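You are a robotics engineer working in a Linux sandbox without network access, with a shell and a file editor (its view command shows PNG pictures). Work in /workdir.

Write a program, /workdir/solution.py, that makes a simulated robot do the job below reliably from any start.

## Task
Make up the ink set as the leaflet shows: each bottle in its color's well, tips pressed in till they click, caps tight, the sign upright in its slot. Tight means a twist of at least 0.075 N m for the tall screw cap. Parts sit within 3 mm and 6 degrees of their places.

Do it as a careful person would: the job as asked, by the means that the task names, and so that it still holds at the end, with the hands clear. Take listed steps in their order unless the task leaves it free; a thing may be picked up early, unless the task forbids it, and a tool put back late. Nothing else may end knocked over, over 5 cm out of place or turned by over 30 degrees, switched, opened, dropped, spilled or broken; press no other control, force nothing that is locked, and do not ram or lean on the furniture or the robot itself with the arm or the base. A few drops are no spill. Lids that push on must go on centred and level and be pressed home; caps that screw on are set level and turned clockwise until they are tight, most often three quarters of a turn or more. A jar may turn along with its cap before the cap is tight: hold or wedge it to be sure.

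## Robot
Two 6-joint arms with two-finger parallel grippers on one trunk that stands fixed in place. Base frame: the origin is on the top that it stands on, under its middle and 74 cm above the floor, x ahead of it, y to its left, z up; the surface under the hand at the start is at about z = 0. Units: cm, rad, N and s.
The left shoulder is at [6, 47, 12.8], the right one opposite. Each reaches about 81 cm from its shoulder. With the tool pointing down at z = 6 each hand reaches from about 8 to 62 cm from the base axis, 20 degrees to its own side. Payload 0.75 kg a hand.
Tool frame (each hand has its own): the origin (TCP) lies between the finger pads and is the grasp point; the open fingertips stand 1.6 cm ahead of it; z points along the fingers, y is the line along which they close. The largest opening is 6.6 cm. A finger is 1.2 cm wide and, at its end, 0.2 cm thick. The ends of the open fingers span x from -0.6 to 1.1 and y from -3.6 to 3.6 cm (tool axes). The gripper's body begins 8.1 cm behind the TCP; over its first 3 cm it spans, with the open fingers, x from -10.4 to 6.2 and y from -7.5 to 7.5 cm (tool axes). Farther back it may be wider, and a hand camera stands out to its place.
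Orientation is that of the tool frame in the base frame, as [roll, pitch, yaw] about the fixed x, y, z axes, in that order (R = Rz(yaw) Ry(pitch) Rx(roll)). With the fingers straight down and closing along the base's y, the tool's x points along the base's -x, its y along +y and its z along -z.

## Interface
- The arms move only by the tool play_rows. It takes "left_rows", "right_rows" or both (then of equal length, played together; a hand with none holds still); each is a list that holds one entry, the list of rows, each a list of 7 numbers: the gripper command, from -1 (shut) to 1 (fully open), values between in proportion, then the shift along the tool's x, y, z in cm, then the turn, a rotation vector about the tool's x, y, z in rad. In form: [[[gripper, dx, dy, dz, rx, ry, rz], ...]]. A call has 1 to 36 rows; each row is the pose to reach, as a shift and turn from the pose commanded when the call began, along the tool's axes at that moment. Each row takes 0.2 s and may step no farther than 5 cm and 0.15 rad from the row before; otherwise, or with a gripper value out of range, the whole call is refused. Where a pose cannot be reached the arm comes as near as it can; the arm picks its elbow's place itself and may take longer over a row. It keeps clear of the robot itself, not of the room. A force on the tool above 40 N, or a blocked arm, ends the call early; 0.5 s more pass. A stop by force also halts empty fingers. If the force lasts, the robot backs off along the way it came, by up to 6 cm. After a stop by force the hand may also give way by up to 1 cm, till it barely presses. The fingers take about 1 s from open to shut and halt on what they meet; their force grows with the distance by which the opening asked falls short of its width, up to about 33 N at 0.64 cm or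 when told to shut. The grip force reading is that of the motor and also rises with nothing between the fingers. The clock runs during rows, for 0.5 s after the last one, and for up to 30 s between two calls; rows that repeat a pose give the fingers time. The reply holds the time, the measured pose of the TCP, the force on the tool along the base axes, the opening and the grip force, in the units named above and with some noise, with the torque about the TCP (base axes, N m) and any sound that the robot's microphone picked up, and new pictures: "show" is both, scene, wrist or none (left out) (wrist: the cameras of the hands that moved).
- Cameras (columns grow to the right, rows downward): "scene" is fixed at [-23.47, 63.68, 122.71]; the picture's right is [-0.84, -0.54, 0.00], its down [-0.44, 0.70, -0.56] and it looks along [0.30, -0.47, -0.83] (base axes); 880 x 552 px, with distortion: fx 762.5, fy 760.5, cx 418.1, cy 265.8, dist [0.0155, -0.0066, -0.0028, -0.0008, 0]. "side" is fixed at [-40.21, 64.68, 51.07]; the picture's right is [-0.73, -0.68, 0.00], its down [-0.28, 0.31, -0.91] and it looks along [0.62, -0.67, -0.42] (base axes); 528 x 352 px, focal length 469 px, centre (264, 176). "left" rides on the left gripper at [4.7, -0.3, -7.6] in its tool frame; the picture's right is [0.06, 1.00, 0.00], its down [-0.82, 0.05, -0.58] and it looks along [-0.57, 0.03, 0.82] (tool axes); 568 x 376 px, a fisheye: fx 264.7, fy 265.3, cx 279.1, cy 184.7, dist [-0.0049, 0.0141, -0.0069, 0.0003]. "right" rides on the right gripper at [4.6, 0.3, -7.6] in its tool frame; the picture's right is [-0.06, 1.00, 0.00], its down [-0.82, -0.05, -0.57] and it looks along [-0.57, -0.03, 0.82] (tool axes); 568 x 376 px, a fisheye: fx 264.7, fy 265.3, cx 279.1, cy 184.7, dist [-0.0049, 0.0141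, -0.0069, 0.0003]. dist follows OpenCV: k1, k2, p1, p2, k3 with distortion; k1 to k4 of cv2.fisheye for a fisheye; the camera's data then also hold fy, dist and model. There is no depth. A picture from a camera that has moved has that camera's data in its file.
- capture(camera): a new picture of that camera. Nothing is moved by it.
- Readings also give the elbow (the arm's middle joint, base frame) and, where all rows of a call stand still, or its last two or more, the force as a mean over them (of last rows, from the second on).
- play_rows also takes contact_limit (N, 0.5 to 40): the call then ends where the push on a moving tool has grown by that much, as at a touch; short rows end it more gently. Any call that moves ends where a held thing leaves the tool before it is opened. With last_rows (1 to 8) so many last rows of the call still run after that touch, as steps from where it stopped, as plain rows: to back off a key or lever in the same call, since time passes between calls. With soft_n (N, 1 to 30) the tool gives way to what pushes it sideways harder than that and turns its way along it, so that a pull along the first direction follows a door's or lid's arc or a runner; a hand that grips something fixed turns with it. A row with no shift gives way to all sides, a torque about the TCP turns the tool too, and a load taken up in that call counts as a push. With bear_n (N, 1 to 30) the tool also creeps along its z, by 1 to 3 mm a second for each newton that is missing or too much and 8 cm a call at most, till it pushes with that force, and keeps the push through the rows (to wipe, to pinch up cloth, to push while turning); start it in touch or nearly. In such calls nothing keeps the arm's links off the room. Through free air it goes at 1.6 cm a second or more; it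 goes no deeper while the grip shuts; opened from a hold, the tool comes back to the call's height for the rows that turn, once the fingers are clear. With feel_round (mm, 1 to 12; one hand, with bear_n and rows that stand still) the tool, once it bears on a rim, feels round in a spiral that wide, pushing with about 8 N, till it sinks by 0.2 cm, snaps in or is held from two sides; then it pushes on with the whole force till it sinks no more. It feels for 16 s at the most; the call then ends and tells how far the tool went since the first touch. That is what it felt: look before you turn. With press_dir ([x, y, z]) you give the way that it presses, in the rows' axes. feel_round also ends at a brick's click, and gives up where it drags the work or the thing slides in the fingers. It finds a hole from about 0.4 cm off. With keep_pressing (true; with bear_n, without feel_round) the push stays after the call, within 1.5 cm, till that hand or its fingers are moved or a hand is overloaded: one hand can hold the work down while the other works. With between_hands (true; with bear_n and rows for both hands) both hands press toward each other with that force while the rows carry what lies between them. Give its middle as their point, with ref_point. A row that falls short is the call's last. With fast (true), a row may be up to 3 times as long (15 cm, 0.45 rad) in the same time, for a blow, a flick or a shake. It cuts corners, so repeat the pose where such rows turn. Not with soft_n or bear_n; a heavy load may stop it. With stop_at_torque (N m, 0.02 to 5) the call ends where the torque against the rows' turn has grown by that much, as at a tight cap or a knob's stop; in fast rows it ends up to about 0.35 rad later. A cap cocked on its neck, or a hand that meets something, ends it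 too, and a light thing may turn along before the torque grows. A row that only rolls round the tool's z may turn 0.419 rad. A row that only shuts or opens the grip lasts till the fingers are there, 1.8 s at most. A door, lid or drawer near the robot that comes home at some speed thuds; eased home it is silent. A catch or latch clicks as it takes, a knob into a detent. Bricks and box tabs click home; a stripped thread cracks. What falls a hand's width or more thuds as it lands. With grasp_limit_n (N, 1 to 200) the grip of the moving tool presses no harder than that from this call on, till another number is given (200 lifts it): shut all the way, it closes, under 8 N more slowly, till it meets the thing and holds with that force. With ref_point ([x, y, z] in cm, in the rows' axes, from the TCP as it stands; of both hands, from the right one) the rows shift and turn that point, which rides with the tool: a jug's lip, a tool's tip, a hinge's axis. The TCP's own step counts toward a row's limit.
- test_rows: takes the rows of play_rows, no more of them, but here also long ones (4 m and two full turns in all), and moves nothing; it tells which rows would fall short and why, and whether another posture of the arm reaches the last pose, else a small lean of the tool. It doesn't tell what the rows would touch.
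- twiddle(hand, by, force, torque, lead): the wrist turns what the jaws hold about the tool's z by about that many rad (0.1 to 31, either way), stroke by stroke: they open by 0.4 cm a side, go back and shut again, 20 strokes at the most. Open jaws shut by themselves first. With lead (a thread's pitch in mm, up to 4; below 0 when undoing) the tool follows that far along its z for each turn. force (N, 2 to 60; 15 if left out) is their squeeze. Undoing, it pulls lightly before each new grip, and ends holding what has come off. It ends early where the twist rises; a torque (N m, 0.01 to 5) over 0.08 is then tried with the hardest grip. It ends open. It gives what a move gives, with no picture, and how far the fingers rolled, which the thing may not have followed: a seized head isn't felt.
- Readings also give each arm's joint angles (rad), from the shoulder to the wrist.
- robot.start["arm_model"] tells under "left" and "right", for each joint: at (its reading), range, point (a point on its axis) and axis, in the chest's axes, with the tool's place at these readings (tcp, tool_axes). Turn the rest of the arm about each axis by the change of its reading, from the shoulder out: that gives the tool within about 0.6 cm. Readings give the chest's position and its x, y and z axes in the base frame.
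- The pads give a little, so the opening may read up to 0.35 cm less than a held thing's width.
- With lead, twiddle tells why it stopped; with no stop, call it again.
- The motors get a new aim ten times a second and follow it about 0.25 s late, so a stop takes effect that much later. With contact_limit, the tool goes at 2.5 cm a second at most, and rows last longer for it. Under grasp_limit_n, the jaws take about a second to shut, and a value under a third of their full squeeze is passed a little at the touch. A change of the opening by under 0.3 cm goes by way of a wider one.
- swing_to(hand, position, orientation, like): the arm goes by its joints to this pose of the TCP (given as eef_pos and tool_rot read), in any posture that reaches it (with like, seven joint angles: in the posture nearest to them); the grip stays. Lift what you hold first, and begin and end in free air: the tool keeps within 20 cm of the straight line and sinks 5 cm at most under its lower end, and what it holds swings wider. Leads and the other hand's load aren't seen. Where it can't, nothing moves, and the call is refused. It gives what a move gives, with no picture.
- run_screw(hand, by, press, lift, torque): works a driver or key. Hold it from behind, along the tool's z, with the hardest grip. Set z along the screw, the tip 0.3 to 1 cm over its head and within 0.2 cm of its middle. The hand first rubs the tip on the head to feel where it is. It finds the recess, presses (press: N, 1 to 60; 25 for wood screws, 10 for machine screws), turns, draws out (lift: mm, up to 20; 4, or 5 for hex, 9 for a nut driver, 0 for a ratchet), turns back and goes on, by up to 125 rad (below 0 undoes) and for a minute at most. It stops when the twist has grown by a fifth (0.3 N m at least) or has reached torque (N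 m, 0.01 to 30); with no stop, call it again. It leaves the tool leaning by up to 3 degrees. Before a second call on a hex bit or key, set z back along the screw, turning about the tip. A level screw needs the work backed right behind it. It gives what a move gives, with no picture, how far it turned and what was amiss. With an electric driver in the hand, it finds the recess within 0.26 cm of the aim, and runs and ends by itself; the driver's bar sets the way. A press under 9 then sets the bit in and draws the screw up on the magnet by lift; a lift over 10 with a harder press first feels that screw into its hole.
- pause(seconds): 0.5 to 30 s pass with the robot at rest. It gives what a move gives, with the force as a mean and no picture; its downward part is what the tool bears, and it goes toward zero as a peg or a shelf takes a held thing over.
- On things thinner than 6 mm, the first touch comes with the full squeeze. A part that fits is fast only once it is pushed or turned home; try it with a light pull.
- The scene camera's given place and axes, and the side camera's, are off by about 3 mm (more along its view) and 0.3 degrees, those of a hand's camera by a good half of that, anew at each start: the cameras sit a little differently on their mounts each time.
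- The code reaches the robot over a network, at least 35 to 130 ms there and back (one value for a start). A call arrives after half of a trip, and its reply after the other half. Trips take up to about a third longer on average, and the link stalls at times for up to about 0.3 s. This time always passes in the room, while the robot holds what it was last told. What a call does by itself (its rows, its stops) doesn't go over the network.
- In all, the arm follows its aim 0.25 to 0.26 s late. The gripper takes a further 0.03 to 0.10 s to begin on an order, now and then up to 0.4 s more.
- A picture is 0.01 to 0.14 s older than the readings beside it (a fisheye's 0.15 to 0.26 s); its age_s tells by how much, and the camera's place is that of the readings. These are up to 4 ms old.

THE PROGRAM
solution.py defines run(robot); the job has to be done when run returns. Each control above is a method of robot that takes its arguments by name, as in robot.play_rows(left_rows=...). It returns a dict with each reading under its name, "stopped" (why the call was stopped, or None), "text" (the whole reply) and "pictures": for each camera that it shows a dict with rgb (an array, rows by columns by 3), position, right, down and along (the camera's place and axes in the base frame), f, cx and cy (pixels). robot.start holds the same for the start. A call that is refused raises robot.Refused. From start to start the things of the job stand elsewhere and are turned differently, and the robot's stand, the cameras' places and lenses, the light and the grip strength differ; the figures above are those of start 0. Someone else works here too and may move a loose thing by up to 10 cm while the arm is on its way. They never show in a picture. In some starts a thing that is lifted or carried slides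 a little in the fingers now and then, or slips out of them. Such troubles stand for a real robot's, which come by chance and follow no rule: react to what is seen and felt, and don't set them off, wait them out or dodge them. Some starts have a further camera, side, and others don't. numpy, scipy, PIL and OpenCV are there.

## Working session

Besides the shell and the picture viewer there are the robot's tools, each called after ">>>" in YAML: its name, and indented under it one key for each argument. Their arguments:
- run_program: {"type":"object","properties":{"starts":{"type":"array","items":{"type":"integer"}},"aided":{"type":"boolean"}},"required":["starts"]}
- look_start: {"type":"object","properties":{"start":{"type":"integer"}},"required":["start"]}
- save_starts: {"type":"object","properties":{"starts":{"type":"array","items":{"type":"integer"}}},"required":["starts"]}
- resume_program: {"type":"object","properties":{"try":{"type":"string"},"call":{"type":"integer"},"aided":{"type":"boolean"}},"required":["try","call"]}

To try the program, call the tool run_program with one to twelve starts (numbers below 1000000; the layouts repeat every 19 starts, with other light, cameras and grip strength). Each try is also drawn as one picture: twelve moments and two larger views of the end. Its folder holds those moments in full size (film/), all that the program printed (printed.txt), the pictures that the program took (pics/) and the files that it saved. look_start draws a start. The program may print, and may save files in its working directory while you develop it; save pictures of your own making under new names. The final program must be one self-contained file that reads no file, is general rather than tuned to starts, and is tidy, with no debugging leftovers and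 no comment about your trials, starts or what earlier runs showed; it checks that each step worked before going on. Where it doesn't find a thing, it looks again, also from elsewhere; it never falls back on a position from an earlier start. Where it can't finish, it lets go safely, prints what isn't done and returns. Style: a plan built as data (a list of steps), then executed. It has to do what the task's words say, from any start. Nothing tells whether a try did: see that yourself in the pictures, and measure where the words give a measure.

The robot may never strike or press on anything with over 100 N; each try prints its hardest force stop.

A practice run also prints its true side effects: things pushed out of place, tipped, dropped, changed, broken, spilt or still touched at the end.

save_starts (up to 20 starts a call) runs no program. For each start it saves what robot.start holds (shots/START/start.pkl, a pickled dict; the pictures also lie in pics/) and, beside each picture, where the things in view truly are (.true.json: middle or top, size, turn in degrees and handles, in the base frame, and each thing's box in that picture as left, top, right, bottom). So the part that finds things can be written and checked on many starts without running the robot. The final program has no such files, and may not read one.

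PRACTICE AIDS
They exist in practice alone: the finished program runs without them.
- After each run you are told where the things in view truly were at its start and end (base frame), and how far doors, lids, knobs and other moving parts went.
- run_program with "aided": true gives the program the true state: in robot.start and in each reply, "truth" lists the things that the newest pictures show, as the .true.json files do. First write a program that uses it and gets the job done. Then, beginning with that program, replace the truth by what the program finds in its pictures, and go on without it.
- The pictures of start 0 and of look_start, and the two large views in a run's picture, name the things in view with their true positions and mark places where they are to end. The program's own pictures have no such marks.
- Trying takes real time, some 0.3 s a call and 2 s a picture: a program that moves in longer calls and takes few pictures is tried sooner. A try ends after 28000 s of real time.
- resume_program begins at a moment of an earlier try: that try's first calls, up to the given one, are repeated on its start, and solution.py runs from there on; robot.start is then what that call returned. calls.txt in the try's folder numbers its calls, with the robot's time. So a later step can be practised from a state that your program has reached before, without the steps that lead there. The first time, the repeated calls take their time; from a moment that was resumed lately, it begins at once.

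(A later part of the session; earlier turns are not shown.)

```bash
cd /workdir/dev; cat src/p5_*.py src/p6_*.py
```

```text
# ---------------------------------------------------------------------------------------------
# An arm: kinematics, self-calibration, and moves that allow for the joints' friction
# ---------------------------------------------------------------------------------------------

WAIST, SHOULDER, ELBOW, FOREARM, WRIST, ROLL = range(6)
UPPER_ARM, FOREARM_LENGTH, HAND_LENGTH = (5.955, 0, 30.0), 30.0, 19.97
JOINT_LOW = np.array([-1.2, -1.3, 0.31, -2.0, 0.25, -2.9])
JOINT_HIGH = np.array([2.4, 1.25, 2.9, 2.0, 2.18, 2.9])
STIFFNESS = np.array([43, 265, 227, 10.4, 37, 10.4])  # N m per rad
HOME = np.array([0.1, -0.45, 1.9, 0, 1.6, 0])
JOINT = np.eye(6)
FINE_JOINTS = JOINT[[FOREARM, WRIST, SHOULDER]]
WIDEST = 6.6

# How far the true arm is likely to differ from its readings: the six joints' zeros, the place of its
# foot, the place and turn of its tool, and the sag of shoulder and elbow.
ERROR_SPREAD = np.r_[[0.02, 0.012, 0.012, 0.05, 0.05, 0.04], [0.8, 0.8, 0.4], [0.12] * 3, [0.003] * 3, [0.012] * 2]
POSE_NOISE = np.r_[[0.04] * 3, [0.002] * 3]

# The hand in the tool frame.  A finger is given by cuts across it: z, x from and to, and y from and to,
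# counted from its pad.  Behind the fingers come the rail, the two cameras and the body.
FINGER = np.array([[1.63, -0.2, 0.92, 0, 0.25], [0.9, -0.45, 1.1, 0.03, 0.5], [0, -0.75, 1.35, 0.12, 0.95],
                   [-1, -1.1, 1.6, 0.2, 1.45], [-2, -1.45, 1.9, 0.3, 1.9], [-3, -1.8, 2.2, 0.3, 2.4],
                   [-4, -2.15, 2.5, 0.3, 2.9], [-5, -2.5, 2.8, 0.3, 3.6], [-6.2, -2.6, 2.8, 0.3, 3.6]])
HAND_BLOCKS = [((-2, -7.5, -10), (2.6, 7.5, -7)), ((3.5, -1.4, -9.5), (6.2, 1.4, -7)),
               ((-11.3, -2.5, -13), (-4, 2.5, -8.1)), ((-4, -2.8, -22), (2.2, 2.8, -10))]


def skin(low, high, step=1.4):
    grid = np.array(list(itertools.product(*(np.linspace(a, b, int((b - a) / step) + 2) for a, b in zip(low, high)))))
    return grid[((grid == low) | (grid == high)).any(1)]


HAND_POINTS = np.vstack([skin(*corners) for corners in HAND_BLOCKS])
FINGER_POINTS = np.unique(np.vstack([skin((x0, y0, z), (x1, y1, z), 1.0) for z, x0, x1, y0, y1 in FINGER]), axis=0)


def both_fingers(points, opening):
    return [(points + Y * opening / 2) * (1, side, 1) for side in (-1, 1)]


class Trouble(Exception):
    """A step has not worked out."""


class Arm:
    def __init__(self, robot, side):
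        self.robot, self.side, self.base = robot, side, np.eye(4)
        self.part = self.gripped = self.held = None  # what is held; its pose in the tool frame as taken, and as last seen
        self.sign = 1 if side == "right" else -1
        self.shoulder = np.add(robot.start["arm_model"][side]["point"][1], robot.start["chest position"])
        self.errors, self.covariance = np.zeros(len(ERROR_SPREAD)), np.diag(ERROR_SPREAD ** 2)
        self.balance = np.ones(3)
        self.asked_opening, self.clicks = WIDEST, 0
        self.note(robot.start)
        self.aim = self.easy_aim()
        self.mount = inverse(self.nominal(self.q)) @ camera_pose(robot.start["pictures"][side])

    # Kinematics

    def links(self, q):
        """Frames of the elbow, the wrist and the tool in the robot's base frame."""
        elbow = shift(*self.shoulder) @ turn(Z * self.sign * q[WAIST]) @ turn(Y * q[SHOULDER]) @ shift(*UPPER_ARM)
        wrist = elbow @ turn(Y * q[ELBOW]) @ shift(z=FOREARM_LENGTH)
        tool = wrist @ turn(Z * self.sign * q[FOREARM]) @ turn(Y * q[WRIST]) @ turn(Z * self.sign * q[ROLL])
        return elbow, wrist, tool @ shift(z=HAND_LENGTH)

    def nominal(self, q):
        return self.links(q)[2]

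    def tool_at(self, q, errors=None):
        """Where the tool truly is in the world at these joint readings."""
        e = self.errors if errors is None else errors
        angles = q + e[:6]
        forearm = np.sin(q[SHOULDER] + q[ELBOW])
        angles[SHOULDER] += e[15] * (np.sin(q[SHOULDER] + 0.2) + 0.6 * forearm - 1)
        angles[ELBOW] += e[16] * (forearm - 1)
        return self.base @ shift(*e[6:9]) @ self.nominal(angles) @ shift(*e[9:12]) @ turn(e[12:15])

    @property
    def tool(self):
        return self.tool_at(self.q)

    def slopes(self, point):
        """How a point of the tool moves for each rad of each joint."""
        return pose_jacobian(lambda q: self.tool_at(q) @ shift(*point), self.q)[:3]

    def foot(self):
        place = self.base @ shift(*self.shoulder[:2]) @ shift(*self.errors[6:8])
        return [post(10.5, 0, 1.5, place), post(7.5, 0, 8, place), post(5, 0, 15, place)]

    def limbs(self):
        elbow, wrist, _ = (apply(self.base, frame[:3, 3]) for frame in self.links(self.q))
        return [rod(apply(self.base, self.shoulder), elbow, 6), rod(elbow, wrist, 5)]

    def hand(self):
        return [block((-11.5, -7.5, -14), (6.5, 7.5, -6), self.tool), block((-4, -6, -23), (3, 6, 2), self.tool)]

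    def nominal_joints(self, pose):
        x, y, z = pose[:3, 3] - HAND_LENGTH * pose[:3, 2] - self.shoulder
        upper, crook = np.linalg.norm(UPPER_ARM), np.arctan2(UPPER_ARM[0], UPPER_ARM[2])
        cosine = (x * x + y * y + z * z - upper ** 2 - FOREARM_LENGTH ** 2) / (2 * upper * FOREARM_LENGTH)
        bend, bearing = np.arccos(np.clip(cosine, -1, 1)), np.arctan2(y, x)
        slope = np.arctan2(np.hypot(x, y), z)
        slope -= np.arctan2(FOREARM_LENGTH * np.sin(bend), upper + FOREARM_LENGTH * np.cos(bend))
        m = (turn(Z * bearing) @ turn(Y * (slope + bend))).T @ pose
        return np.array([self.sign * bearing, slope - crook, bend + crook, self.sign * np.arctan2(m[1, 2], m[0, 2]),
                         np.arccos(np.clip(m[2, 2], -1, 1)), self.sign * np.arctan2(m[2, 1], -m[2, 0])])

    def joints_for(self, tool, margin=0.0):
        """The joint readings that truly bring the tool to this pose, or None if it is out of reach."""
        q = self.nominal_joints(inverse(self.base @ shift(*self.errors[6:9])) @ tool
                                @ inverse(shift(*self.errors[9:12]) @ turn(self.errors[12:15]))) - self.errors[:6]
        forearm = np.sin(q[SHOULDER] + q[ELBOW])
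        q[ELBOW] -= self.errors[16] * (forearm - 1)
        q[SHOULDER] -= self.errors[15] * (np.sin(q[SHOULDER] + 0.2) + 0.6 * forearm - 1)
        inside = (q > JOINT_LOW + margin).all() and (q < JOINT_HIGH - margin).all()
        return q if inside else None

    def reach(self, tool):
        q = self.joints_for(tool)
        if q is None:
            raise Trouble(f"the {self.side} hand does not reach there")
        return q

    def swung(self, q, height):
        """Joint readings with the tool that much higher by the shoulder alone."""
        return q - JOINT[SHOULDER] * height / np.linalg.norm(self.nominal(q)[:2, 3] - self.shoulder[:2])

    def lifted(self, q, height):
        """Joint readings with the tool that much higher: straight up, unless the arm is at full stretch."""
        straight = self.joints_for(raised(self.tool_at(q), height))
        return straight if straight is not None and min(straight[ELBOW], q[ELBOW]) > 0.5 else self.swung(q, height)

    # Moves

    @staticmethod
    def slack(q):
        """By how much each joint rests beyond its aim after it has moved up, and down, in angle."""
        stretch = np.sin(q[SHOULDER] + 0.2) + np.sin(q[SHOULDER] + q[ELBOW])
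        return np.array([[-2.7, 8 * stretch - 10, 1, -3, -4, -3], [2.7, 22 * stretch + 6, 15, 3, 4, 3]]) / 1000

    def note(self, reply):
        """Take in a reply.  The tool's pose is read more finely than the joints, so it refines them."""
        self.reply = reply
        self.clicks += "snap" in str(reply.get("heard"))
        self.opening = reply[f"{self.side}_opening"]
        coarse = np.delete(reply[f"{self.side}_joint angles"], 2)
        pose = shift(*reply[f"{self.side}_eef_pos"])
        pose[:3, :3] = Rotation.from_euler("xyz", reply[f"{self.side}_tool_rot"]).as_matrix()
        weights = np.repeat([1 / 0.008, 1 / 0.0004], 3)
        rows = pose_jacobian(self.nominal, coarse) * weights[:, None]
        miss = twist_between(self.nominal(coarse), pose) * weights
        self.q = coarse + np.linalg.solve(rows.T @ rows + np.eye(6) / 0.001 ** 2, rows.T @ miss)

    def play(self, aims, rest=0, show=None, **options):
        """Send the motors through these aims.  Tells whether the robot went all the way."""
        steps, last = [], self.aim
        for aim in aims:
            twist = twist_between(self.nominal(last), self.nominal(aim))
            count = max(np.linalg.norm(twist[:3]) / 4.6, np.linalg.norm(twist[3:]) / 0.142)
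            if not np.any((aim - last)[:ROLL]):
                count = abs(aim - last)[ROLL] / 0.4
            steps += list(np.linspace(last, aim, int(count) + 2)[1:])
            last = aim
        steps += [last] * rest
        while steps:
            batch, steps = steps[:36], steps[36:]
            origin = inverse(self.nominal(self.aim))
            moves = [origin @ self.nominal(aim) for aim in batch]
            rows = [np.r_[2 * self.asked_opening / WIDEST - 1, move[:3, 3], rotvec(move)].tolist() for move in moves]
            if show and not steps:
                options["show"] = show
            reply = self.robot.play_rows(**{f"{self.side}_rows": [rows]}, **options)
            self.aim = batch[-1]
            self.note(reply)
            if reply["stopped"] or any("out of reach" in key for key in reply):
                self.aim = self.q
                return False
        return True

    def easy_aim(self):
        """The aim at which the joints stay where they are and push on nothing."""
        return self.q - self.slack(self.q).mean(0)

    def relax(self):
        self.play([self.easy_aim()])

    def aims_for(self, path):
        aims, last, aim = [], self.q, self.aim
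        for q in path:
            rising, falling = self.slack(q)
            aim = np.where(q > last + 1e-6, q - rising, np.where(q < last - 1e-6, q - falling, aim))
            aims.append(aim)
            last = q
        return aims

    def follow(self, path, rest=1):
        """Move through these joint readings in free air, and learn from where the joints come to rest."""
        aims = self.aims_for(path)
        driven = aims[-1] != self.aim
        if not self.play(aims, rest):
            raise Trouble(f"the {self.side} arm was stopped on its way")
        miss = self.q - path[-1]
        TRACE("  follow", self.side, len(path), miss * 1000, twist_between(self.tool_at(path[-1]), self.tool)[:3] * 10)
        self.aim = self.aim + driven * (miss - 0.6 * np.clip(miss, -0.006, 0.006))

    def rise(self, height):
        self.follow(self.line_to(self.lifted(self.q, height), step=1.5))

    def settle(self, goal, point, within, leeway=0.1):
        """Come down to a pose from a little above it, so that this point of the tool is in its place.

        The shoulder lowers it and the hand's joints, which move most finely, line it up.  Friction keeps
        the other joints where they are.
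        """
        for attempt in range(12):
            miss = twist_between(self.tool @ shift(*point), goal @ shift(*point))
            slopes = self.slopes(point) @ FINE_JOINTS.T
            height, sideways = -miss[2], np.linalg.norm(miss[:3] - slopes[:, 2] * miss[2] / slopes[2, 2])
            astray = sideways > within * (1 + attempt / 12)
            TRACE("  settle", miss * np.repeat([10, 57], 3), round(sideways * 10, 1))
            if attempt < 3 and (sideways > 0.45 or np.linalg.norm(miss[3:]) > 0.04 or height < -2 * leeway):
                self.follow(self.line_to(self.swung(self.reach(goal), max(height, 0.4)), step=0.7))
            elif astray or height > leeway:
                change = np.linalg.solve(slopes, miss[:3])[:2]
                change *= astray * (np.abs(change) * np.linalg.norm(slopes[:, :2], axis=0) > within / 2)
                drop = min(0.8 * height, max(0.3, 0.45 * height)) * (height > leeway)
                self.follow([self.swung(self.q + change @ FINE_JOINTS[:2], -drop)])
            else:
                break

    def push(self, point, depth, force):
        """Take a point of the tool straight down until it has sunk that deep, bears with that force, or clicks."""
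        start, top, clicks, slopes = self.q, self.tool[2, 3], self.clicks, self.slopes(point)
        way = np.linalg.solve(slopes @ FINE_JOINTS.T, -Z) @ FINE_JOINTS  # rad for each cm
        give = -slopes[2] / 100 / STIFFNESS  # rad of aim for each newton
        origin = np.where(JOINT[SHOULDER], self.aims_for([start + way / 100])[0], self.easy_aim())
        bearing = sunk = 0.0
        for down in itertools.count(0.3, 0.4):
            steering = way * sunk + 0.6 * (start + way * sunk - self.q) + (bearing + 1) * give
            went = self.play([origin + np.where(JOINT[SHOULDER], way * down, steering)])
            bearing, sunk = max((start + way * down - self.q)[SHOULDER] / give[SHOULDER], 0), top - self.tool[2, 3]
            TRACE("  push", round(sunk, 2), "N", round(bearing, 1), (self.q - start) * 1000, (apply(self.tool, point) - apply(self.tool_at(start), point))[:2] * 10, self.reply[self.side + "_wrist_force"], self.opening)
            if not went or sunk > depth or bearing > force or self.clicks > clicks:
                break

    def line_to(self, goal, start=None, step=3.0):
        """Joint readings along the joints' straight way to a goal."""
        start = self.q if start is None else start
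        poses = [self.nominal(q) for q in np.linspace(start, goal, 5)]
        twists = np.array([twist_between(*pair) for pair in zip(poses, poses[1:])])
        length = max(np.linalg.norm(twists[:, :3], axis=1).max() / step, np.linalg.norm(twists[:, 3:], axis=1).max() / 0.135)
        return list(np.linspace(start, goal, int(4 * length) + 2)[1:])

    def set_jaws(self, opening, **options):
        self.asked_opening = float(np.clip(opening, 0, WIDEST))
        return self.play([self.aim], **options)

    # The hand's camera

    def calibrate_mount(self, picture):
        """Find how the camera sits on its mount from where the empty fingers show."""
        view = View(picture, self.mount, self.balance)
        fit = fit_bodies([view], [Body(finger_edges(self.opening), np.eye(4), np.eye(6)[:, :3] * 0.17)], np.zeros(3))
        if fit.share > 0.5:
            self.mount = inverse(fit.poses[0]) @ self.mount

    def view(self, picture, solids, board, others, slip):
        """Place a picture by the station in it, which refines the arm's calibration.  Gives it and the tray's pose."""
        slopes = pose_jacobian(lambda errors: self.tool_at(self.q, errors) @ self.mount, self.errors)
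        doubt = slopes @ self.covariance @ slopes.T + np.diag(POSE_NOISE ** 2)
        expected = self.tool @ self.mount
        view = View(picture, expected, self.balance, solids)
        for outline in both_fingers(np.vstack([FINGER_OUTLINE, FINGER_ROOT]), self.opening):
            view.cover(apply(self.tool, outline))
        if np.trace(doubt[3:, 3:]) > 0.03 ** 2:
            angles = np.radians(np.arange(-9, 9.1, 1.0))
            guesses = np.array([nudged(self.tool, np.r_[0, 0, 0, spin]) @ inverse(self.tool)
                                for spin in itertools.product(angles, angles, angles[::2])])
            view.pose = inverse(best_well_match(view, guesses)[0]) @ expected
            self.balance = self.balance * view.whiten()
        fit, tray = place_view(view, board, view.eye, np.linalg.cholesky(doubt), others, slip)
        gain = self.covariance @ slopes.T @ np.linalg.inv(doubt)
        self.errors = self.errors + gain @ twist_between(expected, view.pose)
        self.covariance = self.covariance - gain @ (doubt - fit.covariance) @ gain.T
        TRACE("  view", self.side, fit.found, round(fit.share, 2), twist_between(self.tool, view.pose @ inverse(self.mount)) * np.repeat([1, 57], 3), twist_between(expected, view.pose) * np.repeat([1, 57], 3))
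        return view, tray


# ---------------------------------------------------------------------------------------------
# Choosing grips
# ---------------------------------------------------------------------------------------------

TILT_STEP = np.radians(7.5)
TILTS = [TILT_STEP * count for count in sorted(range(-19, 20), key=abs)]

# A hold is a part's pose, spun so that the grip applies to it.  A move takes a part from one hold to another.
Hold = namedtuple("Hold", "cost pose")
Move = namedtuple("Move", "cost arm grip source target")


def grip_pose(kind, tilt):
    """The tool in a part's frame, with the fingers at this angle to its axis."""
    return shift(z=kind.grip + 0.25 * abs(np.sin(2 * tilt))) @ pointing_down(0, tilt) @ inverse(shift(*kind.pad))


def jaws_for(kind):
    return 3.0 if kind is SIGN else 2 * kind.radius + 1.5


def arm_room(arm, q):
    """How far the arm stays from the walls and the mast, and its hand from its own forearm and foot."""
    elbow, wrist, tool = arm.links(q)
    forearm = np.linspace(elbow[:3, 3], wrist[:3, 3], 8)
    bends = apply(arm.base, [apply(elbow, -X * UPPER_ARM[0]), *forearm])
    bracket, core = apply(tool, box_corners(*HAND_BLOCKS[2])), apply(tool, np.outer((-8, -14), Z))
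    return min(Obstacles(WALLS).clearance(bends, 9) - 3.5, Obstacles(MAST).clearance(forearm, 9) - 4,
               Obstacles([rod(forearm[0], forearm[-1], 3)]).clearance(bracket),
               Obstacles([rod(arm.shoulder * (1, 1, 0), arm.shoulder, 1)]).clearance(core, 20) - 14)


class NoGrip(Trouble):
    """A part cannot be gripped where it is."""


class GripPlanner:
    def __init__(self, arms, kind, solids, failed):
        self.arms, self.kind, self.failed = arms, kind, failed
        self.things, self.floors = Obstacles(solids), Obstacles(FLOORS)
        self.known = {}

    def strain(self, arm, tool):
        """How awkward this pose of the open hand is; infinite if it is out of reach or has no room."""
        q = arm.joints_for(tool, 0.06) if tool[2, 2] < -0.45 else None
        if q is None or q[ELBOW] < 0.45:
            return np.inf
        body = apply(tool, HAND_POINTS)
        fingers = apply(tool, np.vstack(both_fingers(FINGER_POINTS, jaws_for(self.kind))))
        if self.floors.clearance(fingers) < 0.03 or self.floors.clearance(body) < 0.5 or arm_room(arm, q) < 2:
            return np.inf
        room = min(self.things.clearance(fingers, 1.5), self.things.clearance(body, 2.0) - 0.5)
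        if room < 0.2:
            return np.inf
        repeats = sum(np.linalg.norm(twist_between(old, tool) / np.repeat([2, 0.45], 3)) < 1 for old in self.failed)
        return (2 * repeats + 0.4 / room + 0.6 / (q[ELBOW] - 0.2) + 2 * max(0, 0.7 - q[WRIST]) + max(0, q[ELBOW] - 2.4)
                + 0.1 * abs(q[FOREARM]) + 0.02 * q[ROLL] ** 2)

    def hold(self, arm, pose, tilt):
        key = arm.side, pose.tobytes(), tilt
            spun = [pose @ turn(Z * spin) for spin in self.kind.spins]
            self.known[key] = cheapest(Hold(self.strain(arm, one @ grip_pose(self.kind, tilt)), one)
                                       for one in spun if abs(one[2, 1]) < 0.25)

    def move(self, source, target, steepest):
        best = None
        for tilt, arm in itertools.product(TILTS, self.arms):
            cost = 1.2 * abs(tilt) + tilt ** 2 if target[2, 2] > 0.9 else 0.1 * abs(np.cos(tilt))
            if abs(tilt) <= steepest and not (best and best.cost < cost + 0.5):
                first = self.hold(arm, source, tilt)
                second = first and self.hold(arm, target, tilt)
                if second:
                    cost += first.cost + second.cost
                    best = cheapest([best, Move(cost, arm, grip_pose(self.kind, tilt), first.pose, second.pose)])
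        return best

    def first_move(self, source, goal, spots):
        """The first move on the shortest way to a goal, which may set the part down on free spots meanwhile."""
        upright = [standing(*spot) for spot in spots]
        fallen = [lying(self.kind, *spot, yaw) for spot in spots for yaw in ANY_TURN[::2]]
        for stops in itertools.chain([()], zip(upright + fallen), itertools.product(fallen, upright)):
            moves = []
            for start, end in zip((source, *stops), (*stops, goal)):
                moves.append(all(moves) and self.move(start, end, 0.7 if end is goal else np.pi))
            if all(moves):
                return moves[0], not stops
        raise NoGrip(f"there is no room to grip the {self.kind.name}")


def cheapest(choices):
    return min((choice for choice in choices if choice and choice.cost < np.inf), key=lambda choice: choice.cost, default=None)
```

```bash
cd /workdir/dev; cat src/p7_*.py src/p9_*.py
```

```text
# ---------------------------------------------------------------------------------------------
# The bench: what stands where, getting about, looking and searching
# ---------------------------------------------------------------------------------------------

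# Poses (place, facing, tilt) of the right hand, mirrored for the left: over the tray for calibrating,
# and in the robot's base frame for a first survey of the table.
CALIBRATION_POSES = [((-5, -8, 19), 1.0, 0), ((-5, -3, 17), -0.2, 0.1), ((-2, -10, 18), 2.2, 0.35)]
SURVEY_POSES = [((22, -28, 19), 2.9, 0), ((13, -27, 19), -0.2, 0), ((33, -30, 19), -0.1, 0), ((44, -38, 19), 1.4, 0)]

# Places in the tool frame at which the hand's camera has a good view of a thing.
STAND_OFFS = [(0, 0, 11), (0, 0, 14), (0, 0, 18), (-9, 0, 12), (-15, 0, 12)]

# Heights to which a hand may rise at the start and at the end of its way, lowest first.
LIFTS = sorted(itertools.product((0, 3, 6, 10, 15), repeat=2), key=sum)


class NoWay(Trouble):
    """A hand cannot get to a place without meeting something."""


class Bench:
    def __init__(self, robot):
        self.robot = robot
        self.arms = [Arm(robot, "left"), Arm(robot, "right")]
        self.base, self.board, self.fixed = np.eye(4), np.eye(4), []
        self.bottles = {name: Part(f"{name} bottle", BOTTLE, bottle_edges(colour), bottle_contrast(colour), 0.4)
                        for name, colour in COLOURS.items()}
        self.tips = [Part("tip", TIP, tip_edges, tip_contrast, 0.43) for _ in COLOURS]
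        self.caps = [Part("cap", CAP, cap_edges, cap_contrast, 0.66) for _ in COLOURS]
        self.sign = Part("sign", SIGN, sign_edges, cap_contrast, 0.5)
        self.parts = [*self.bottles.values(), *self.caps, *self.tips, self.sign]

    def solids(self, *left_out):
        parts = [part for part in self.parts if part.pose is not None and part not in left_out]
        return self.fixed + [solid for part in parts for solid in moved(part.pose, part.kind.solids)]

    def other(self, arm):
        return self.arms[arm is self.arms[0]]

    def table_cells(self, step):
        """Spots on the table that a hand can reach."""
        cells = flat_grid(60, 60, step)
        own = apply(inverse(self.base), cells)
        reach = np.min([np.linalg.norm(own[:, :2] - arm.shoulder[:2], axis=1) for arm in self.arms], axis=0)
        return clear_of(self.fixed, cells[(own[:, 0] > -2) & (np.abs(own[:, 1]) < 53) & (reach < 66), :2], 0.35)

    def free_spots(self, part):
        """Level spots with room around them, on which a part can be set down."""
        cells = clear_of(self.solids(part), self.table_cells(2), 4.5)
        around = floor_height(cells[:, None] + circle(4.5, 0, 8)[:, :2])
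        cells = cells[(np.ptp(around, axis=1) == 0) & (apply(inverse(self.base), np.c_[cells, around[:, 0]])[:, 0] > 12)]
        points = np.c_[cells, floor_height(cells) + 1]
        room = Obstacles(self.solids(part)).distances(points).min(0)
        reach = np.array([np.linalg.norm(points - apply(self.base, arm.shoulder), axis=1) for arm in self.arms])
        scores = np.minimum(room, 8) - 0.1 * np.linalg.norm(points - part.middle, axis=1) + 2 * (reach.max(0) < 56)
        scores -= 0.3 * np.maximum(np.abs(reach.min(0) - 40) - 8, 0)
        return [spot for spot, _ in itertools.islice(peaks(scores + 100, cells, 9, 0), 10)]

    # Getting about

    def travel(self, arm, goal):
        """Take a hand to these joint readings by the lowest way that is clear of everything."""
        other = self.other(arm)
        obstacles = Obstacles(FLOORS + self.solids(arm.part) + other.limbs() + other.hand())
        clouds = [HAND_POINTS, np.vstack([points for opening in (arm.opening, max(arm.asked_opening, arm.opening * bool(arm.part)))
                                          for points in both_fingers(FINGER_POINTS, opening)])]
        if arm.part:
            clouds += [apply(arm.held @ solid.pose, skin(-solid.half, solid.half)) for solid in arm.part.kind.solids]

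        def room(q):
            tool = arm.tool_at(q)
            return min(arm_room(arm, q), *(obstacles.clearance(apply(tool, cloud)) for cloud in clouds))

        needed = min(room(arm.q), room(goal), 2.2) - 0.3
        folded = [np.where(JOINT[WAIST], q, HOME) for q in (arm.q, goal)]
        for detour, (up, down) in itertools.product(([], folded), LIFTS):
            corners = [arm.q, *[arm.lifted(arm.q, up)][:up], *detour, *[arm.lifted(goal, down)][:down], goal]
            path = [q for start, end in zip(corners, corners[1:]) for q in arm.line_to(end, start)]
            if all(room(q) > needed for q in path):
                TRACE("travel", arm.side, up, down, "folded" * bool(detour), round(needed, 1), goal)
                return arm.follow(path)
        raise NoWay(f"the {arm.side} hand has no clear way")

    def go_home(self, arm):
        if np.abs(arm.q - HOME).max() > 0.1 and not arm.part:
            self.travel(arm, HOME)

    def visit(self, arm, goal):
        self.go_home(self.other(arm))
        self.travel(arm, goal)

    # Looking

    def look(self, arm):
        arm.play([arm.aim], show="wrist")
        if arm.side not in arm.reply["pictures"]:
            raise Trouble(f"the {arm.side} camera gave no picture")
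        if arm.part:
            arm.part.pose = arm.tool @ arm.held
        other = self.other(arm)
        at_work = floor_height(arm.tool[:2, 3]) == TRAY_Z and (arm.part or any(part.fitted for part in self.parts))
        view, tray = arm.view(arm.reply["pictures"][arm.side], arm.limbs() + other.limbs() + other.hand(), self.board,
                              self.solids()[len(STATION):], 0.15 if at_work else 0)
        self.follow_tray(tray, view)
        return view

    def follow_tray(self, tray, view):
        """The world frame goes with the tray, so when that has slid, everything else shifts the other way."""
        back = inverse(tray)
        self.base, self.board, view.pose = back @ self.base, back @ self.board, back @ view.pose
        for arm in self.arms:
            arm.base = self.base
        for part in self.parts:
            if part.pose is not None and not part.fitted:
                part.pose = back @ part.pose
        abs(tray[0, 3]) > 1e-6 and TRACE("  tray", tray[:2, 3] * 10, "sum", -self.board[:2, 3] * 10, round(-57 * heading(self.board[:, 0]), 2))

    def look_at(self, point, side):
        """Take a close picture of a point with a free hand, as nearly from this side as can be.  Gives one view or none."""
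        choices = []
        for arm, facing, tilt, place in itertools.product(self.arms, ANY_TURN, (0, 0.25, 0.5, 0.75), STAND_OFFS):
            tool = shift(*point) @ pointing_down(facing, tilt) @ inverse(shift(*place))
            q = arm.joints_for(tool, 0.1) if tool[2, 3] > 10.3 and not arm.part else None
            if q is not None:
                sight = apply(tool, arm.mount[:3, 3]) - point
                choices.append((0.05 * np.linalg.norm(sight) + 0.03 * np.abs(q - arm.q).sum() - unit(sight) @ side, arm, q))
        solids = self.solids() + [solid for arm in self.arms if arm.part for solid in arm.limbs() + arm.hand()]
        blockers = Obstacles([solid for solid in solids if Obstacles([solid]).clearance(point[None]) > 0.2])
        obstacles, hand = Obstacles(FLOORS + solids), np.vstack([HAND_POINTS, *both_fingers(FINGER_POINTS, WIDEST)])
        for _, arm, q in sorted(choices, key=lambda choice: choice[0]):
            tool = arm.tool_at(q)
            if (not blockers.hide(apply(tool, arm.mount[:3, 3]), point[None])[0]
                    and obstacles.clearance(apply(tool, hand)) > 2.2 and arm_room(arm, q) > 2):
                with contextlib.suppress(NoWay):
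                    arm.asked_opening = WIDEST
                    self.visit(arm, q)
                    return [self.look(arm)]
        return []

    def look_round(self, point, side):
        return self.look_at(point, side) + self.look_at(point, -side)

    def fixed_views(self):
        """Pictures of the room's cameras, with the arms out of the way."""
        for arm in self.arms:
            self.go_home(arm)
        robot = [solid for arm in self.arms for solid in arm.limbs() + arm.hand()]
        views = []
        for name in {"scene", "side"} & set(self.robot.start["pictures"]):
            picture = self.robot.capture(camera=name)["pictures"][name]
            view = View(picture, self.base @ camera_pose(picture), np.ones(3), robot)
            view.whiten()
            spread = np.diag([0.8, 0.8, 0.5, 0.006, 0.006, 0.01])
            place_view(view, self.board, np.zeros(3), spread, self.solids()[len(STATION):])
            views.append(view)
        return views

    def find_station(self):
        for arm in self.arms:
            arm.follow(arm.line_to(HOME))
        guesses = np.array([shift(32 + x, y) @ turn(Z * yaw) for x, y, _ in flat_grid(16, 16, 0.8)
                            for yaw in np.linspace(-0.3, 0.3, 7)])
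        for name in sorted({"scene", "side"} & set(self.robot.start["pictures"])):
            picture = self.robot.capture(camera=name)["pictures"][name]
            view = View(picture, camera_pose(picture), np.ones(3))
            view.pose = inverse(best_well_match(view, guesses)[0]) @ view.pose
            fit, _ = place_view(view, self.board, np.zeros(3), np.diag([0.8, 0.8, 0.3, 0.005, 0.005, 0.05]))
            TRACE("station", (camera_pose(picture) @ inverse(view.pose))[:3, 3], fit.share)
            if fit.share > 0.3:
                break
        else:
            raise Trouble("the tray is not to be seen")
        self.base = levelled(view.pose @ inverse(camera_pose(picture)))
        for arm in self.arms:
            arm.base = self.base
        self.fixed = STATION + FIXTURES + WALLS + moved(self.base, MAST) + [solid for arm in self.arms for solid in arm.foot()]
        self.sign.pose = SIGN_IN_HOLDER

    def survey(self):
        """Calibrate both arms on the tray, and look the table over."""
        views = []
        for arm in self.arms:
            arm.calibrate_mount(self.robot.start["pictures"][arm.side])
            for frame, poses in ((np.eye(4), CALIBRATION_POSES), (self.base, SURVEY_POSES)):
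                for (x, y, z), facing, tilt in poses:
                    q = arm.joints_for(frame @ shift(x, y * arm.sign, z) @ pointing_down(facing * arm.sign, tilt))
                    if q is not None and arm_room(arm, q) > 2:
                        with contextlib.suppress(NoWay):
                            self.visit(arm, q)
                            views.append(self.look(arm))
        views += self.fixed_views()
        for _, alike in itertools.groupby([part for part in self.parts if part.pose is None], lambda part: part.name):
            self.search(list(alike), views)

    def search(self, parts, views, near=None):
        """Find these like parts in the views, taking more until they show: at doubtful spots, then where little was seen."""
        part, missing, visited = parts[0], list(parts), []
        for attempt in range(14):
            cells, rough = self.table_cells(0.4), self.table_cells(2)
            if near is not None:
                cells, rough = (grid[np.linalg.norm(grid - near[:2], axis=1) < 12 + attempt ** 2 / 2] for grid in (cells, rough))
            doubts = []
            for pose, score, weight in sightings(views, part, cells, self.solids(), len(missing) + 3 + attempt):
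                middle = middle_of(part.kind, pose)
                if len(doubts) == len(missing) or Obstacles(self.solids()).clearance(middle[None]) < 0.6 * part.kind.radius:
                    continue
                inspected = any(np.linalg.norm(middle - spot) < 3 for spot in visited)
                TRACE("sighting", part.name, middle, "LU"[int(is_upright(pose))], inspected, round(score, 2), round(weight), ERROR(part, pose))
                if weight > 16 and (score > 0.85 * part.sure if inspected else score > part.sure and is_upright(pose)):
                    missing.pop().pose = pose
                elif score > 0.55 * part.sure and not inspected:
                    doubts.append((middle, X if abs(pose[2, 2]) > 0.5 else pose[:3, 2]))
            if not missing:
                return
            for spot, side in doubts or [(self.least_seen(clear_of(self.solids(), rough, 0.35), views, visited), X)]:
                TRACE("search", part.name, len(missing), spot, len(doubts))
                visited.append(spot)
                views += self.look_round(spot, side)

    def least_seen(self, cells, views, visited):
        points = np.c_[cells, floor_height(cells) + 1]
        cover = sum(view.sees(points, view.blockers(self.solids())) * (view.scale(points) / 12) ** 2 for view in views)
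        cover = cover + sum(np.linalg.norm(points - old, axis=1) < 6 for old in visited)
        near = np.linalg.norm(cells[:, None] - cells, axis=-1) < 6
        return points[(near @ (np.exp(-cover) * np.ones(len(cells)))).argmax()]




# ---------------------------------------------------------------------------------------------
# The plan
# ---------------------------------------------------------------------------------------------

Step = namedtuple("Step", "goal action arguments needs")
ATTEMPTS = 5


def make_plan():
    """The leaflet's steps in its order, each taken through the wells from left to right."""
    colours = sorted(COLOURS, key=lambda name: (-COLOURS[name].well[1], -COLOURS[name].well[0]))
    return [Step("tray found", Job.find_station, (), None),
            Step("table surveyed", Job.survey, (), "tray found"),
            *(Step(f"{name} bottle in its well", Job.seat_bottle, (name,), "table surveyed") for name in colours),
            *(Step(f"{name} tip clicked in", Job.press_tip_in, (name,), f"{name} bottle in its well") for name in colours),
            *(Step(f"{name} cap tight", Job.screw_cap_on, (name,), f"{name} tip clicked in") for name in colours),
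            Step("sign in its slot", Job.stand_sign, (), "table surveyed"),
            Step("hands clear", Job.clear_hands, (), "tray found")]


def carry_out(job, step):
    for _ in range(ATTEMPTS):
        try:
            TRACE("STEP", step.goal, CHECKPOINT(job, step))
            step.action(job, *step.arguments)
            return True
        except (Trouble, job.robot.Refused) as trouble:
            print(f"{step.goal}: {trouble}")
            TRACE("TROUBLE", trouble)
            with contextlib.suppress(Trouble, job.robot.Refused):
                job.recover()
    return False


def run(robot):
    job, done = Job(robot), {None}
    for step in make_plan():
        if step.needs in done and carry_out(job, step):
            done.add(step.goal)
        else:
            print(f"Not done: {step.goal}")
```

```bash
cd /workdir/dev; cat src/p8_*.py; cat harness.py
```

```text
# ---------------------------------------------------------------------------------------------
# Handling parts
# ---------------------------------------------------------------------------------------------

STROKE, THREAD = 5.0, 4 * np.pi  # how far a cap turns in one grip, and in all


class Job(Bench):
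    def __init__(self, robot):
        super().__init__(robot)
        self.taken_from, self.failed_grips = None, []
        self.on_bottle = {}  # the tip and the cap that have been put on each bottle

    def lose(self, part, why):
        part.lost_at, part.pose, part.fitted = part.middle, None, False
        self.on_bottle = {key: other for key, other in self.on_bottle.items() if other is not part}
        raise Trouble(f"the {part.name} {why}")

    def confirm(self, part, views):
        """Check in fresh views that a part rests where it is thought to, and refine its pose."""
        others = self.solids(part)
        pose, score, weight = refined(views, part, part.pose, others, 0.12 if part.fitted else 0.6)
        TRACE("confirm", part.name, round(score, 2), round(weight), twist_between(part.pose, pose) * np.repeat([10, 57], 3), ERROR(part, inverse(self.board) @ pose), KEEP("confirm", part, views, part.pose, pose, others))
        if score < 0.4 * part.sure and weight > 4 or part.kind is CAP and open_at_foot(views, pose, others) < -0.7:
            self.lose(part, "is not as it was")
        part.pose = pose

    def locate(self, parts):
        """Those of these like parts whose place is known, after looking again for any that have gone missing."""
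        for part in parts:
            if part.pose is None and (part.lost_at is not None or all(other.pose is None for other in parts)):
                self.search([part], self.fixed_views(), part.lost_at)
                part.lost_at = None
        return [part for part in parts if part.pose is not None]

    def close_on(self, arm, part):
        arm.set_jaws(0)
        TRACE("closed", part.name, arm.opening)
        if not self.is_holding(arm, part):
            arm.set_jaws(jaws_for(part.kind))
            self.lose(part, "was not between the fingers")

    @staticmethod
    def is_holding(arm, part):
        return max(2 * part.kind.radius - 0.5, 0.03) < arm.opening < 2 * part.kind.radius + 0.2

    def reach_round(self, arm, part, grip):
        """Bring the open fingers round a part, looking at it twice on the way."""
        arm.asked_opening = jaws_for(part.kind)
        self.visit(arm, arm.lifted(arm.reach(part.pose @ grip), part.kind.height - part.kind.grip + 3))
        self.confirm(part, [self.look(arm)])
        arm.follow(arm.line_to(arm.swung(arm.reach(part.pose @ grip), 0.5), step=1.2))
        self.confirm(part, [self.look(arm)])
        arm.settle(part.pose @ grip, part.kind.pad, 0.11)

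    def pick(self, part, move):
        arm, part.pose = move.arm, move.source
        TRACE("PICK", part.name, arm.side, "tilt", round(np.degrees(np.arctan2(move.grip[0, 2], -move.grip[2, 2]))), "cost", round(move.cost, 2), part.middle, "UL"[lean(part.pose) > 1], "->", move.target[:3, 3], "UL"[lean(move.target) > 1])
        self.failed_grips.append(move.source @ move.grip)
        self.reach_round(arm, part, move.grip)
        self.close_on(arm, part)
        self.failed_grips.pop()
        pad = shift(*part.kind.pad)
        slip = twist_between(pad, inverse(arm.tool) @ part.pose @ move.grip @ pad)
        TRACE("slip", slip * np.repeat([10, 57], 3))
        arm.held = nudged(pad, slip * (1, 0, 1, 0, 1, 0)) @ inverse(move.grip @ pad)  # the fingers centre and align it
        arm.part, arm.gripped, self.taken_from = part, arm.held, inverse(self.board) @ part.pose
        arm.rise(5)

    def check_hold(self, arm):
        """See whether the held part is still there and how it sits.  Gives the shift from the tool as seen to the tool as read."""
        views, part = [self.look(arm)], arm.part
        if not self.is_holding(arm, part):
            raise Trouble(f"the {part.name} has slipped")
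        tool = views[0].pose @ inverse(arm.mount)
        if part.kind is SIGN:  # the hand that holds it sees only its edge
            views = self.look_at(part.middle, -X)
            self.go_home(self.other(arm))
        stayed = fit_in_hand(views, part, tool @ arm.gripped, tool, self.solids(part))
        slid = slid_in_hand(views, part, tool @ arm.held, tool, self.solids(part))
        TRACE("inhand", part.name, *[(round(s.score, 2), str(twist_between(arm.gripped, inverse(tool) @ s.pose) * np.repeat([10, 57], 3))) for s in (stayed, slid)[:1 + (slid.score > stayed.score + 0.05)]], round(stayed.weight), ERROR(part, inverse(self.board) @ tool @ arm.gripped), ERROR(part, inverse(self.board) @ stayed.pose), KEEP("inhand", part, views, tool @ arm.gripped, stayed.pose, tool))
        arm.held = inverse(tool) @ (slid if slid.score > stayed.score + 0.2 else stayed).pose
        slid.score > stayed.score + 0.2 and TRACE("SLID")
        return arm.tool @ inverse(tool)

    def lower(self, arm, target, depth, force, offset=np.zeros(3)):
        """Lower the held part to a pose that lies that deep within an opening.  Tells by how much it falls short."""
        def mouth():
            return raised(shift(*offset) @ target, depth + 0.2) @ inverse(arm.held)

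        if np.linalg.norm(twist_between(arm.tool, mouth())[:3]) > 3:
            self.travel(arm, arm.lifted(arm.reach(mouth()), 4))
            self.check_hold(arm)
        arm.follow(arm.line_to(arm.swung(arm.reach(mouth()), 1.4), step=1.0))
        correction = self.check_hold(arm)
        arm.settle(correction @ mouth(), arm.held[:3, 3], 0.3 if not depth else 0.035 if arm.part is self.sign else 0.06)
        arm.push(arm.held[:3, 3], depth + 0.6, force)
        TRACE("LOWERED", arm.part.name, offset, twist_between(target, inverse(correction) @ arm.tool @ arm.held) * np.repeat([10, 57], 3))
        if not self.is_holding(arm, arm.part):
            raise Trouble(f"the {arm.part.name} has slipped")
        short = (inverse(correction) @ arm.tool @ arm.held)[2, 3] - target[2, 3]
        arm.relax()
        return short

    def insert(self, arm, target, force, close_enough):
        """Put the held part into its place, feeling round if it catches."""
        for offset in np.vstack([np.zeros((2, 3)), circle(0.08 if arm.part is self.sign else 0.15, 0, 4)]):
            if self.lower(arm, target, arm.part.kind.depth, force, offset) < close_enough:
                return
        raise Trouble(f"the {arm.part.name} does not go in")

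    @staticmethod
    def let_go(arm, part, pose):
        arm.set_jaws(jaws_for(part.kind))
        arm.part, part.pose = None, pose
        arm.rise(part.kind.height - part.kind.grip + 3)

    def fetch(self, part, goal):
        """Take up a part in a grip that fits its goal, if need be by way of free spots on the table."""
        for _ in range(4):
            planner = GripPlanner(self.arms, part.kind, self.solids(part), self.failed_grips)
            move, direct = planner.first_move(part.pose, goal, [] if part.kind is SIGN else self.free_spots(part))
            self.pick(part, move)
            if direct:
                return move.arm, move.target
            self.lower(move.arm, move.target, 0, 3)
            self.let_go(move.arm, part, move.target)
        raise Trouble(f"the {part.name} cannot be brought to its place")

    def recover(self):
        """After trouble: put back what is still held, note what is gone, and lift the hands clear."""
        for arm in self.arms:
            arm.relax()
            if arm.part:
                with contextlib.suppress(Trouble):
                    if self.is_holding(arm, arm.part):
                        arm.rise(3)
                        self.lower(arm, self.board @ self.taken_from, arm.part.kind.depth * (arm.part is self.sign), 3)
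                        self.let_go(arm, arm.part, self.board @ self.taken_from)
            if arm.part:
                part, arm.part = arm.part, None
                part.lost_at, part.pose = np.r_[arm.tool[:2, 3], floor_height(arm.tool[:2, 3]) + 1], None
                arm.set_jaws(jaws_for(part.kind))
            if arm.asked_opening == 0:
                arm.set_jaws(arm.opening + 1.5)
            if arm.tool[2, 3] < 16:
                arm.rise(5)

    # The steps of the job

    def seat_bottle(self, colour):
        bottle = self.bottles[colour]
        arm, target = self.fetch_any([bottle], shift(*COLOURS[colour].well, TRAY_Z))
        self.insert(arm, target, 4, 0.6)
        self.let_go(arm, bottle, target)
        bottle.fitted = True
        self.confirm(bottle, [self.look(arm)])

    def fetch_any(self, parts, goal):
        """Take up the leftmost spare one of these parts that can be brought to the goal."""
        spare = sorted(self.locate([part for part in parts if not part.fitted]), key=lambda part: -part.middle[1])
        for part in spare:
            with contextlib.suppress(NoGrip):
                return self.fetch(part, goal)
        if spare:
            self.lose(spare[0], "cannot be gripped as it seems to lie")
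        raise Trouble(f"no {parts[0].name} is to be found")

    def press_tip_in(self, colour):
        goal = raised(self.bottles[colour].pose, TIP_HOME)
        tip = self.on_bottle.get((colour, "tip"))
        clicks = sum(arm.clicks for arm in self.arms)
        if tip:  # it is in the neck already, so the fingertips can bear on its shoulder
            arm, tip.pose, grip = self.grip_from_above(tip, raised(grip_pose(TIP, 0), 1.3))
            self.reach_round(arm, tip, grip)
            arm.set_jaws(0)
            arm.push(TIP.pad, 1.2, 22)
            arm.relax()
        else:
            arm, target = self.fetch_any(self.tips, goal)
            tip = arm.part
            self.insert(arm, target, 16, 0.45)
            self.on_bottle[colour, "tip"], tip.fitted = tip, True
        clicked = sum(arm.clicks for arm in self.arms) > clicks
        self.let_go(arm, tip, goal if clicked else raised(goal, 0.3))
        if not clicked:
            raise Trouble("the tip has not clicked")

    def put_cap_on(self, colour):
        arm, target = self.fetch_any(self.caps, raised(self.bottles[colour].pose, CAP_LOOSE))
        cap = arm.part
        self.insert(arm, target, 8, 0.4)
        self.on_bottle[colour, "cap"], cap.fitted, cap.turned = cap, True, 0.0
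        self.let_go(arm, cap, target)

    def grip_from_above(self, part, grip):
        """The nearer arm, a spin of the part's pose, and a grip that is as upright as that arm's reach allows."""
        arm = min(self.arms, key=lambda arm: np.linalg.norm(arm.foot()[0].pose[:3, 3] - part.middle))
        pose = shift(*part.pose[:3, 3]) @ turn(Z * heading(part.middle - arm.foot()[0].pose[:3, 3]))
        for tilt in np.arange(0, 0.15, 0.01):
            leaning = grip @ shift(z=1) @ turn(Y * -tilt) @ shift(z=-1)
            if arm.joints_for(pose @ leaning, 0.13) is not None:
                TRACE("above", arm.side, tilt, arm.joints_for(pose @ leaning))
                return arm, pose, leaning
        raise Trouble(f"no hand reaches the {part.name} from above")

    def screw_cap_on(self, colour):
        if (colour, "cap") not in self.on_bottle:
            self.put_cap_on(colour)
        cap = self.on_bottle[colour, "cap"]
        arm, cap.pose, grip = self.grip_from_above(cap, shift(z=3.1) @ pointing_down(0, 0))
        grip = grip @ turn(Z * -STROKE / 2)
        self.reach_round(arm, cap, grip)
        wound_back = arm.q
        while True:
            self.close_on(arm, cap)
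            tight, angle = self.twist(arm)
            cap.turned += angle
            cap.pose[2, 3] = TRAY_Z + np.interp(cap.turned, (0, THREAD), (CAP_LOOSE, CAP_TIGHT))
            TRACE("TWISTED", tight, round(cap.turned, 2), arm.tool[:3, 3])
            arm.relax()
            arm.set_jaws(jaws_for(CAP))
            if tight or cap.turned > 2 * THREAD:
                break
            arm.follow([arm.q + JOINT[ROLL] * (wound_back - arm.q)])
            arm.settle(cap.pose @ grip, CAP.pad, 0.12, leeway=0.3)
        arm.rise(5)
        if not tight or cap.turned < THREAD / 2:
            raise Trouble("the cap does not screw down")
        self.confirm(cap, [self.look(arm)])

    def twist(self, arm):
        """Turn the gripped cap clockwise by one stroke.  Tells whether it came tight, and how far it went."""
        start, clockwise, stops = arm.q, JOINT[ROLL] * arm.sign, 0
        arm.play(arm.aims_for([arm.swung(arm.q, -0.3)]))
        while stops < 2 and (arm.q - start) @ clockwise < STROKE - 0.25 * (not stops):
            left = STROKE - (arm.q - start) @ clockwise
            angles = np.arange(1, 7) * 0.025 if stops else np.arange(0.15, left, 0.15)
            free = arm.play([arm.aim + clockwise * angle for angle in angles], stop_at_torque=0.12)
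            stops = 0 if free else stops + 1
            TRACE("  twist", free, round((arm.q - start) @ clockwise, 3), round((arm.aim - arm.q) @ clockwise, 3), arm.reply[arm.side + "_wrist_torque"], arm.reply[arm.side + "_wrist_force"], arm.tool[:3, 3], arm.opening)
        return stops == 2, (arm.q - start) @ clockwise

    def slot_sign(self):
        sign, middle = self.sign, middle_of(SIGN, SIGN_IN_HOLDER)
        views = self.look_at(middle, -X - Y) + self.look_at(middle, Y - X)
        found = [refined(views, sign, pose, self.solids(sign)) for pose in (self.board @ SIGN_IN_HOLDER, SIGN_IN_SLOT)]
        sign.pose = max(found, key=lambda sighting: sighting.score).pose
        self.confirm(sign, views)
        arm, target = self.fetch(sign, SIGN_IN_SLOT)
        self.insert(arm, target, 3, 0.45)
        arm.part, sign.pose, sign.fitted = None, target, True
        return arm, inverse(arm.held)

    def stand_sign(self):
        """Put the sign into its slot, and let it come to rest upright between slightly parted fingers."""
        sign = self.sign
        if sign.fitted:
            move, _ = GripPlanner(self.arms, SIGN, self.solids(sign), []).first_move(sign.pose, SIGN_IN_SLOT, [])
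            arm, grip = move.arm, move.grip
            self.reach_round(arm, sign, grip)
        else:
            arm, grip = self.slot_sign()
        arm.set_jaws(2 * SIGN.radius + 0.22)
        correction = arm.tool @ arm.mount @ inverse(self.look(arm).pose)
        away_from_lean = shift(-sign.pose[0, 2])
        arm.settle(correction @ away_from_lean @ SIGN_IN_SLOT @ grip, SIGN.pad, 0.05, leeway=0.6)
        arm.play([], rest=4)
        self.let_go(arm, sign, SIGN_IN_SLOT)
        self.confirm(sign, self.look_at(sign.middle, -X - Y))
        if lean(sign.pose) > 0.035:
            raise Trouble("the sign leans")

    def clear_hands(self):
        for arm in self.arms:
            self.go_home(arm)


# ---- development harness ----
import pickle as _pk, time as _time, os as _os, re as _re, json as _json, glob as _glob, copy as _copy, traceback as _tb
np.set_printoptions(precision=2,suppress=True,linewidth=200)
cv2.setNumThreads(1)
class _Rec:
    def __init__(s,r):
        s._r=r;s.start=r.start;s.n=0;s.t=0;s.troubles=0;s.truth=[];s.hard={};s.f=open('log.pkl','wb');_pk.dump(('start',{},r.start),s.f)
    def __getattr__(s,name):
        a=getattr(s._r,name)
        if name=='Refused': return a
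        def call(**kw):
            try: o=a(**kw)
            except Exception as e:
                s.n+=1;_pk.dump((name,kw,{'refused':str(e)}),s.f);s.f.flush();TRACE('REFUSED',name,e);raise
            s.n+=1;s.t=o.get('t',s.t);o['wall']=_time.time()
            for p in (o.get('pictures') or {}).values(): p['call']=s.n
            _pk.dump((name,kw,o),s.f);s.f.flush()
            if o.get('pictures'): s.truth=o.get('truth') or []
            odd={k:v for k,v in o.items() if v and k not in('text','t','wall','pictures','truth','taken','stops so far') and not k.startswith('stopped in') and not k.startswith(('left_','right_','chest')) and 'joints allow' not in k}
            for k in [k for k in odd if 'hardest' in k]:
                if s.hard.get(k)==odd[k]: del odd[k]
                else: s.hard[k]=odd[k];print('PRESS',s.n,k,odd[k])
            if odd: TRACE('  !',name,odd)
            return o
        return call
_rec=None;_tf=None;_OFF=None
def TRACE(*a):
    print(f'[{_rec.n} {_rec.t:.0f}s]' if _rec else '',*a,file=_tf,flush=True)
    if a[0]=='TROUBLE': _rec.troubles+=1
    if a[0] in('STEP','search') and (_rec.troubles>=_MOST or _time.time()-_T0>_SECS): raise _Abort
class _Abort(Exception): pass
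_T0=_time.time()
def ERROR(part,pose):
    m=middle_of(part.kind,pose);c=[t for t in _rec.truth if part.name in t['name']]
    if not c: return ''
    t=min(c,key=lambda t:np.linalg.norm(t['centre']-_OFF-m));e=m-(t['centre']-_OFF)
    return f"err{np.round(e*10,1)} tilt {np.degrees(lean(pose)):.0f}/{t['tilt']}" if np.linalg.norm(e)<3 else 'err?'
_vi=View.__init__
def _init(s,picture,pose,balance,solids=()): _vi(s,picture,pose,balance,solids);s.call=picture.get('call');s.balance=balance
View.__init__=_init
def KEEP(tag,part,views,before,after,extra):
    plain=lambda S:[tuple(x) for x in S]
    with open('keep.pkl','ab') as f:
        _pk.dump((tag,_rec.n,part.name,[(v.call,v.pose,v.balance,np.packbits(v.free>0),plain(v.solids)) for v in views],before,after,plain(extra) if isinstance(extra,list) else extra,
                  [(t['centre']-_OFF,t['yaw'],t['tilt']) for t in _rec.truth if part.name in t['name']]),f)
    return ''
def CHECKPOINT(job,step):
    st=dict(n=_rec.n,goal=step.goal,base=job.base,more=dict(board=job.board),fixed=[tuple(x) for x in job.fixed],
        arms=[{k:v for k,v in a.__dict__.items() if k not in('robot','reply','part')} for a in job.arms],
        parts=[{k:v for k,v in p.__dict__.items() if k not in('kind','edges','contrast','sure')} for p in job.parts],on={k:job.parts.index(p) for k,p in job.on_bottle.items()})
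    with open('states.pkl','ab') as f: _pk.dump(st,f)
    return f'cpu {_time.process_time():.0f}'
def _all(f):
    f=open(f,'rb')
    while True:
        try: yield _pk.load(f)
        except Exception: return
_run=run
def run(robot):
    global _rec,_tf,_OFF
    _tf=open('trace.txt','w');_rec=_Rec(robot);t=_time.time()
    s=int(_re.search(r'start(\d+)',_os.getcwd()).group(1))%19
    _OFF=np.array([29.4+[0,5,-5,5,5,5,5,-5,5,0,0,-5,5,-5,-5,5,0,-5,0][s],[0,-5,5,5,-5,5,5,0,0,0,5,5,5,5,5,0,5,5,0][s],0])
    try:
        if not(_RESUME or _ONLY): return _run(_rec)
        plan=make_plan()
        if _RESUME:
            d=_glob.glob(f'/workdir/runs/{_RESUME[0]}')[0];now=_rec.start;_rec.start=next(_all(d+'/log.pkl'))[2]
            if 'arm_model' not in _rec.start: _rec.start=_pk.load(open(d+'/first.pkl','rb'))
            _pk.dump(_rec.start,open('first.pkl','wb'))
        job=Job(_rec)
        if _RESUME:
            st=[x for x in _all(d+'/states.pkl') if x['n']==_RESUME[1]][0];_rec.n=st['n']
            job.base=st['base'];job.__dict__.update(st.get('more',{}));job.fixed=[Solid(*x) for x in st['fixed']];job.on_bottle={k:job.parts[i] for k,i in st['on'].items()}
            for a,x in zip(job.arms,st['arms']): a.__dict__.update(x);'left_opening' in now and a.note(now)
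            for p,x in zip(job.parts,st['parts']): p.__dict__.update(x)
            plan=plan[[x.goal for x in plan].index(st['goal']):]
        for step in plan:
            if not _ONLY or _re.search(_ONLY+'|tray found|surveyed|hands',step.goal):
                carry_out(job,step) or print('Not done:',step.goal)
    except _Abort: print('ABORTED')
    except Exception: TRACE(_tb.format_exc());print(_tb.format_exc()[-900:])
    finally: print('real',round(_time.time()-t),'cpu',round(_time.process_time()),'calls',_rec.n)
```

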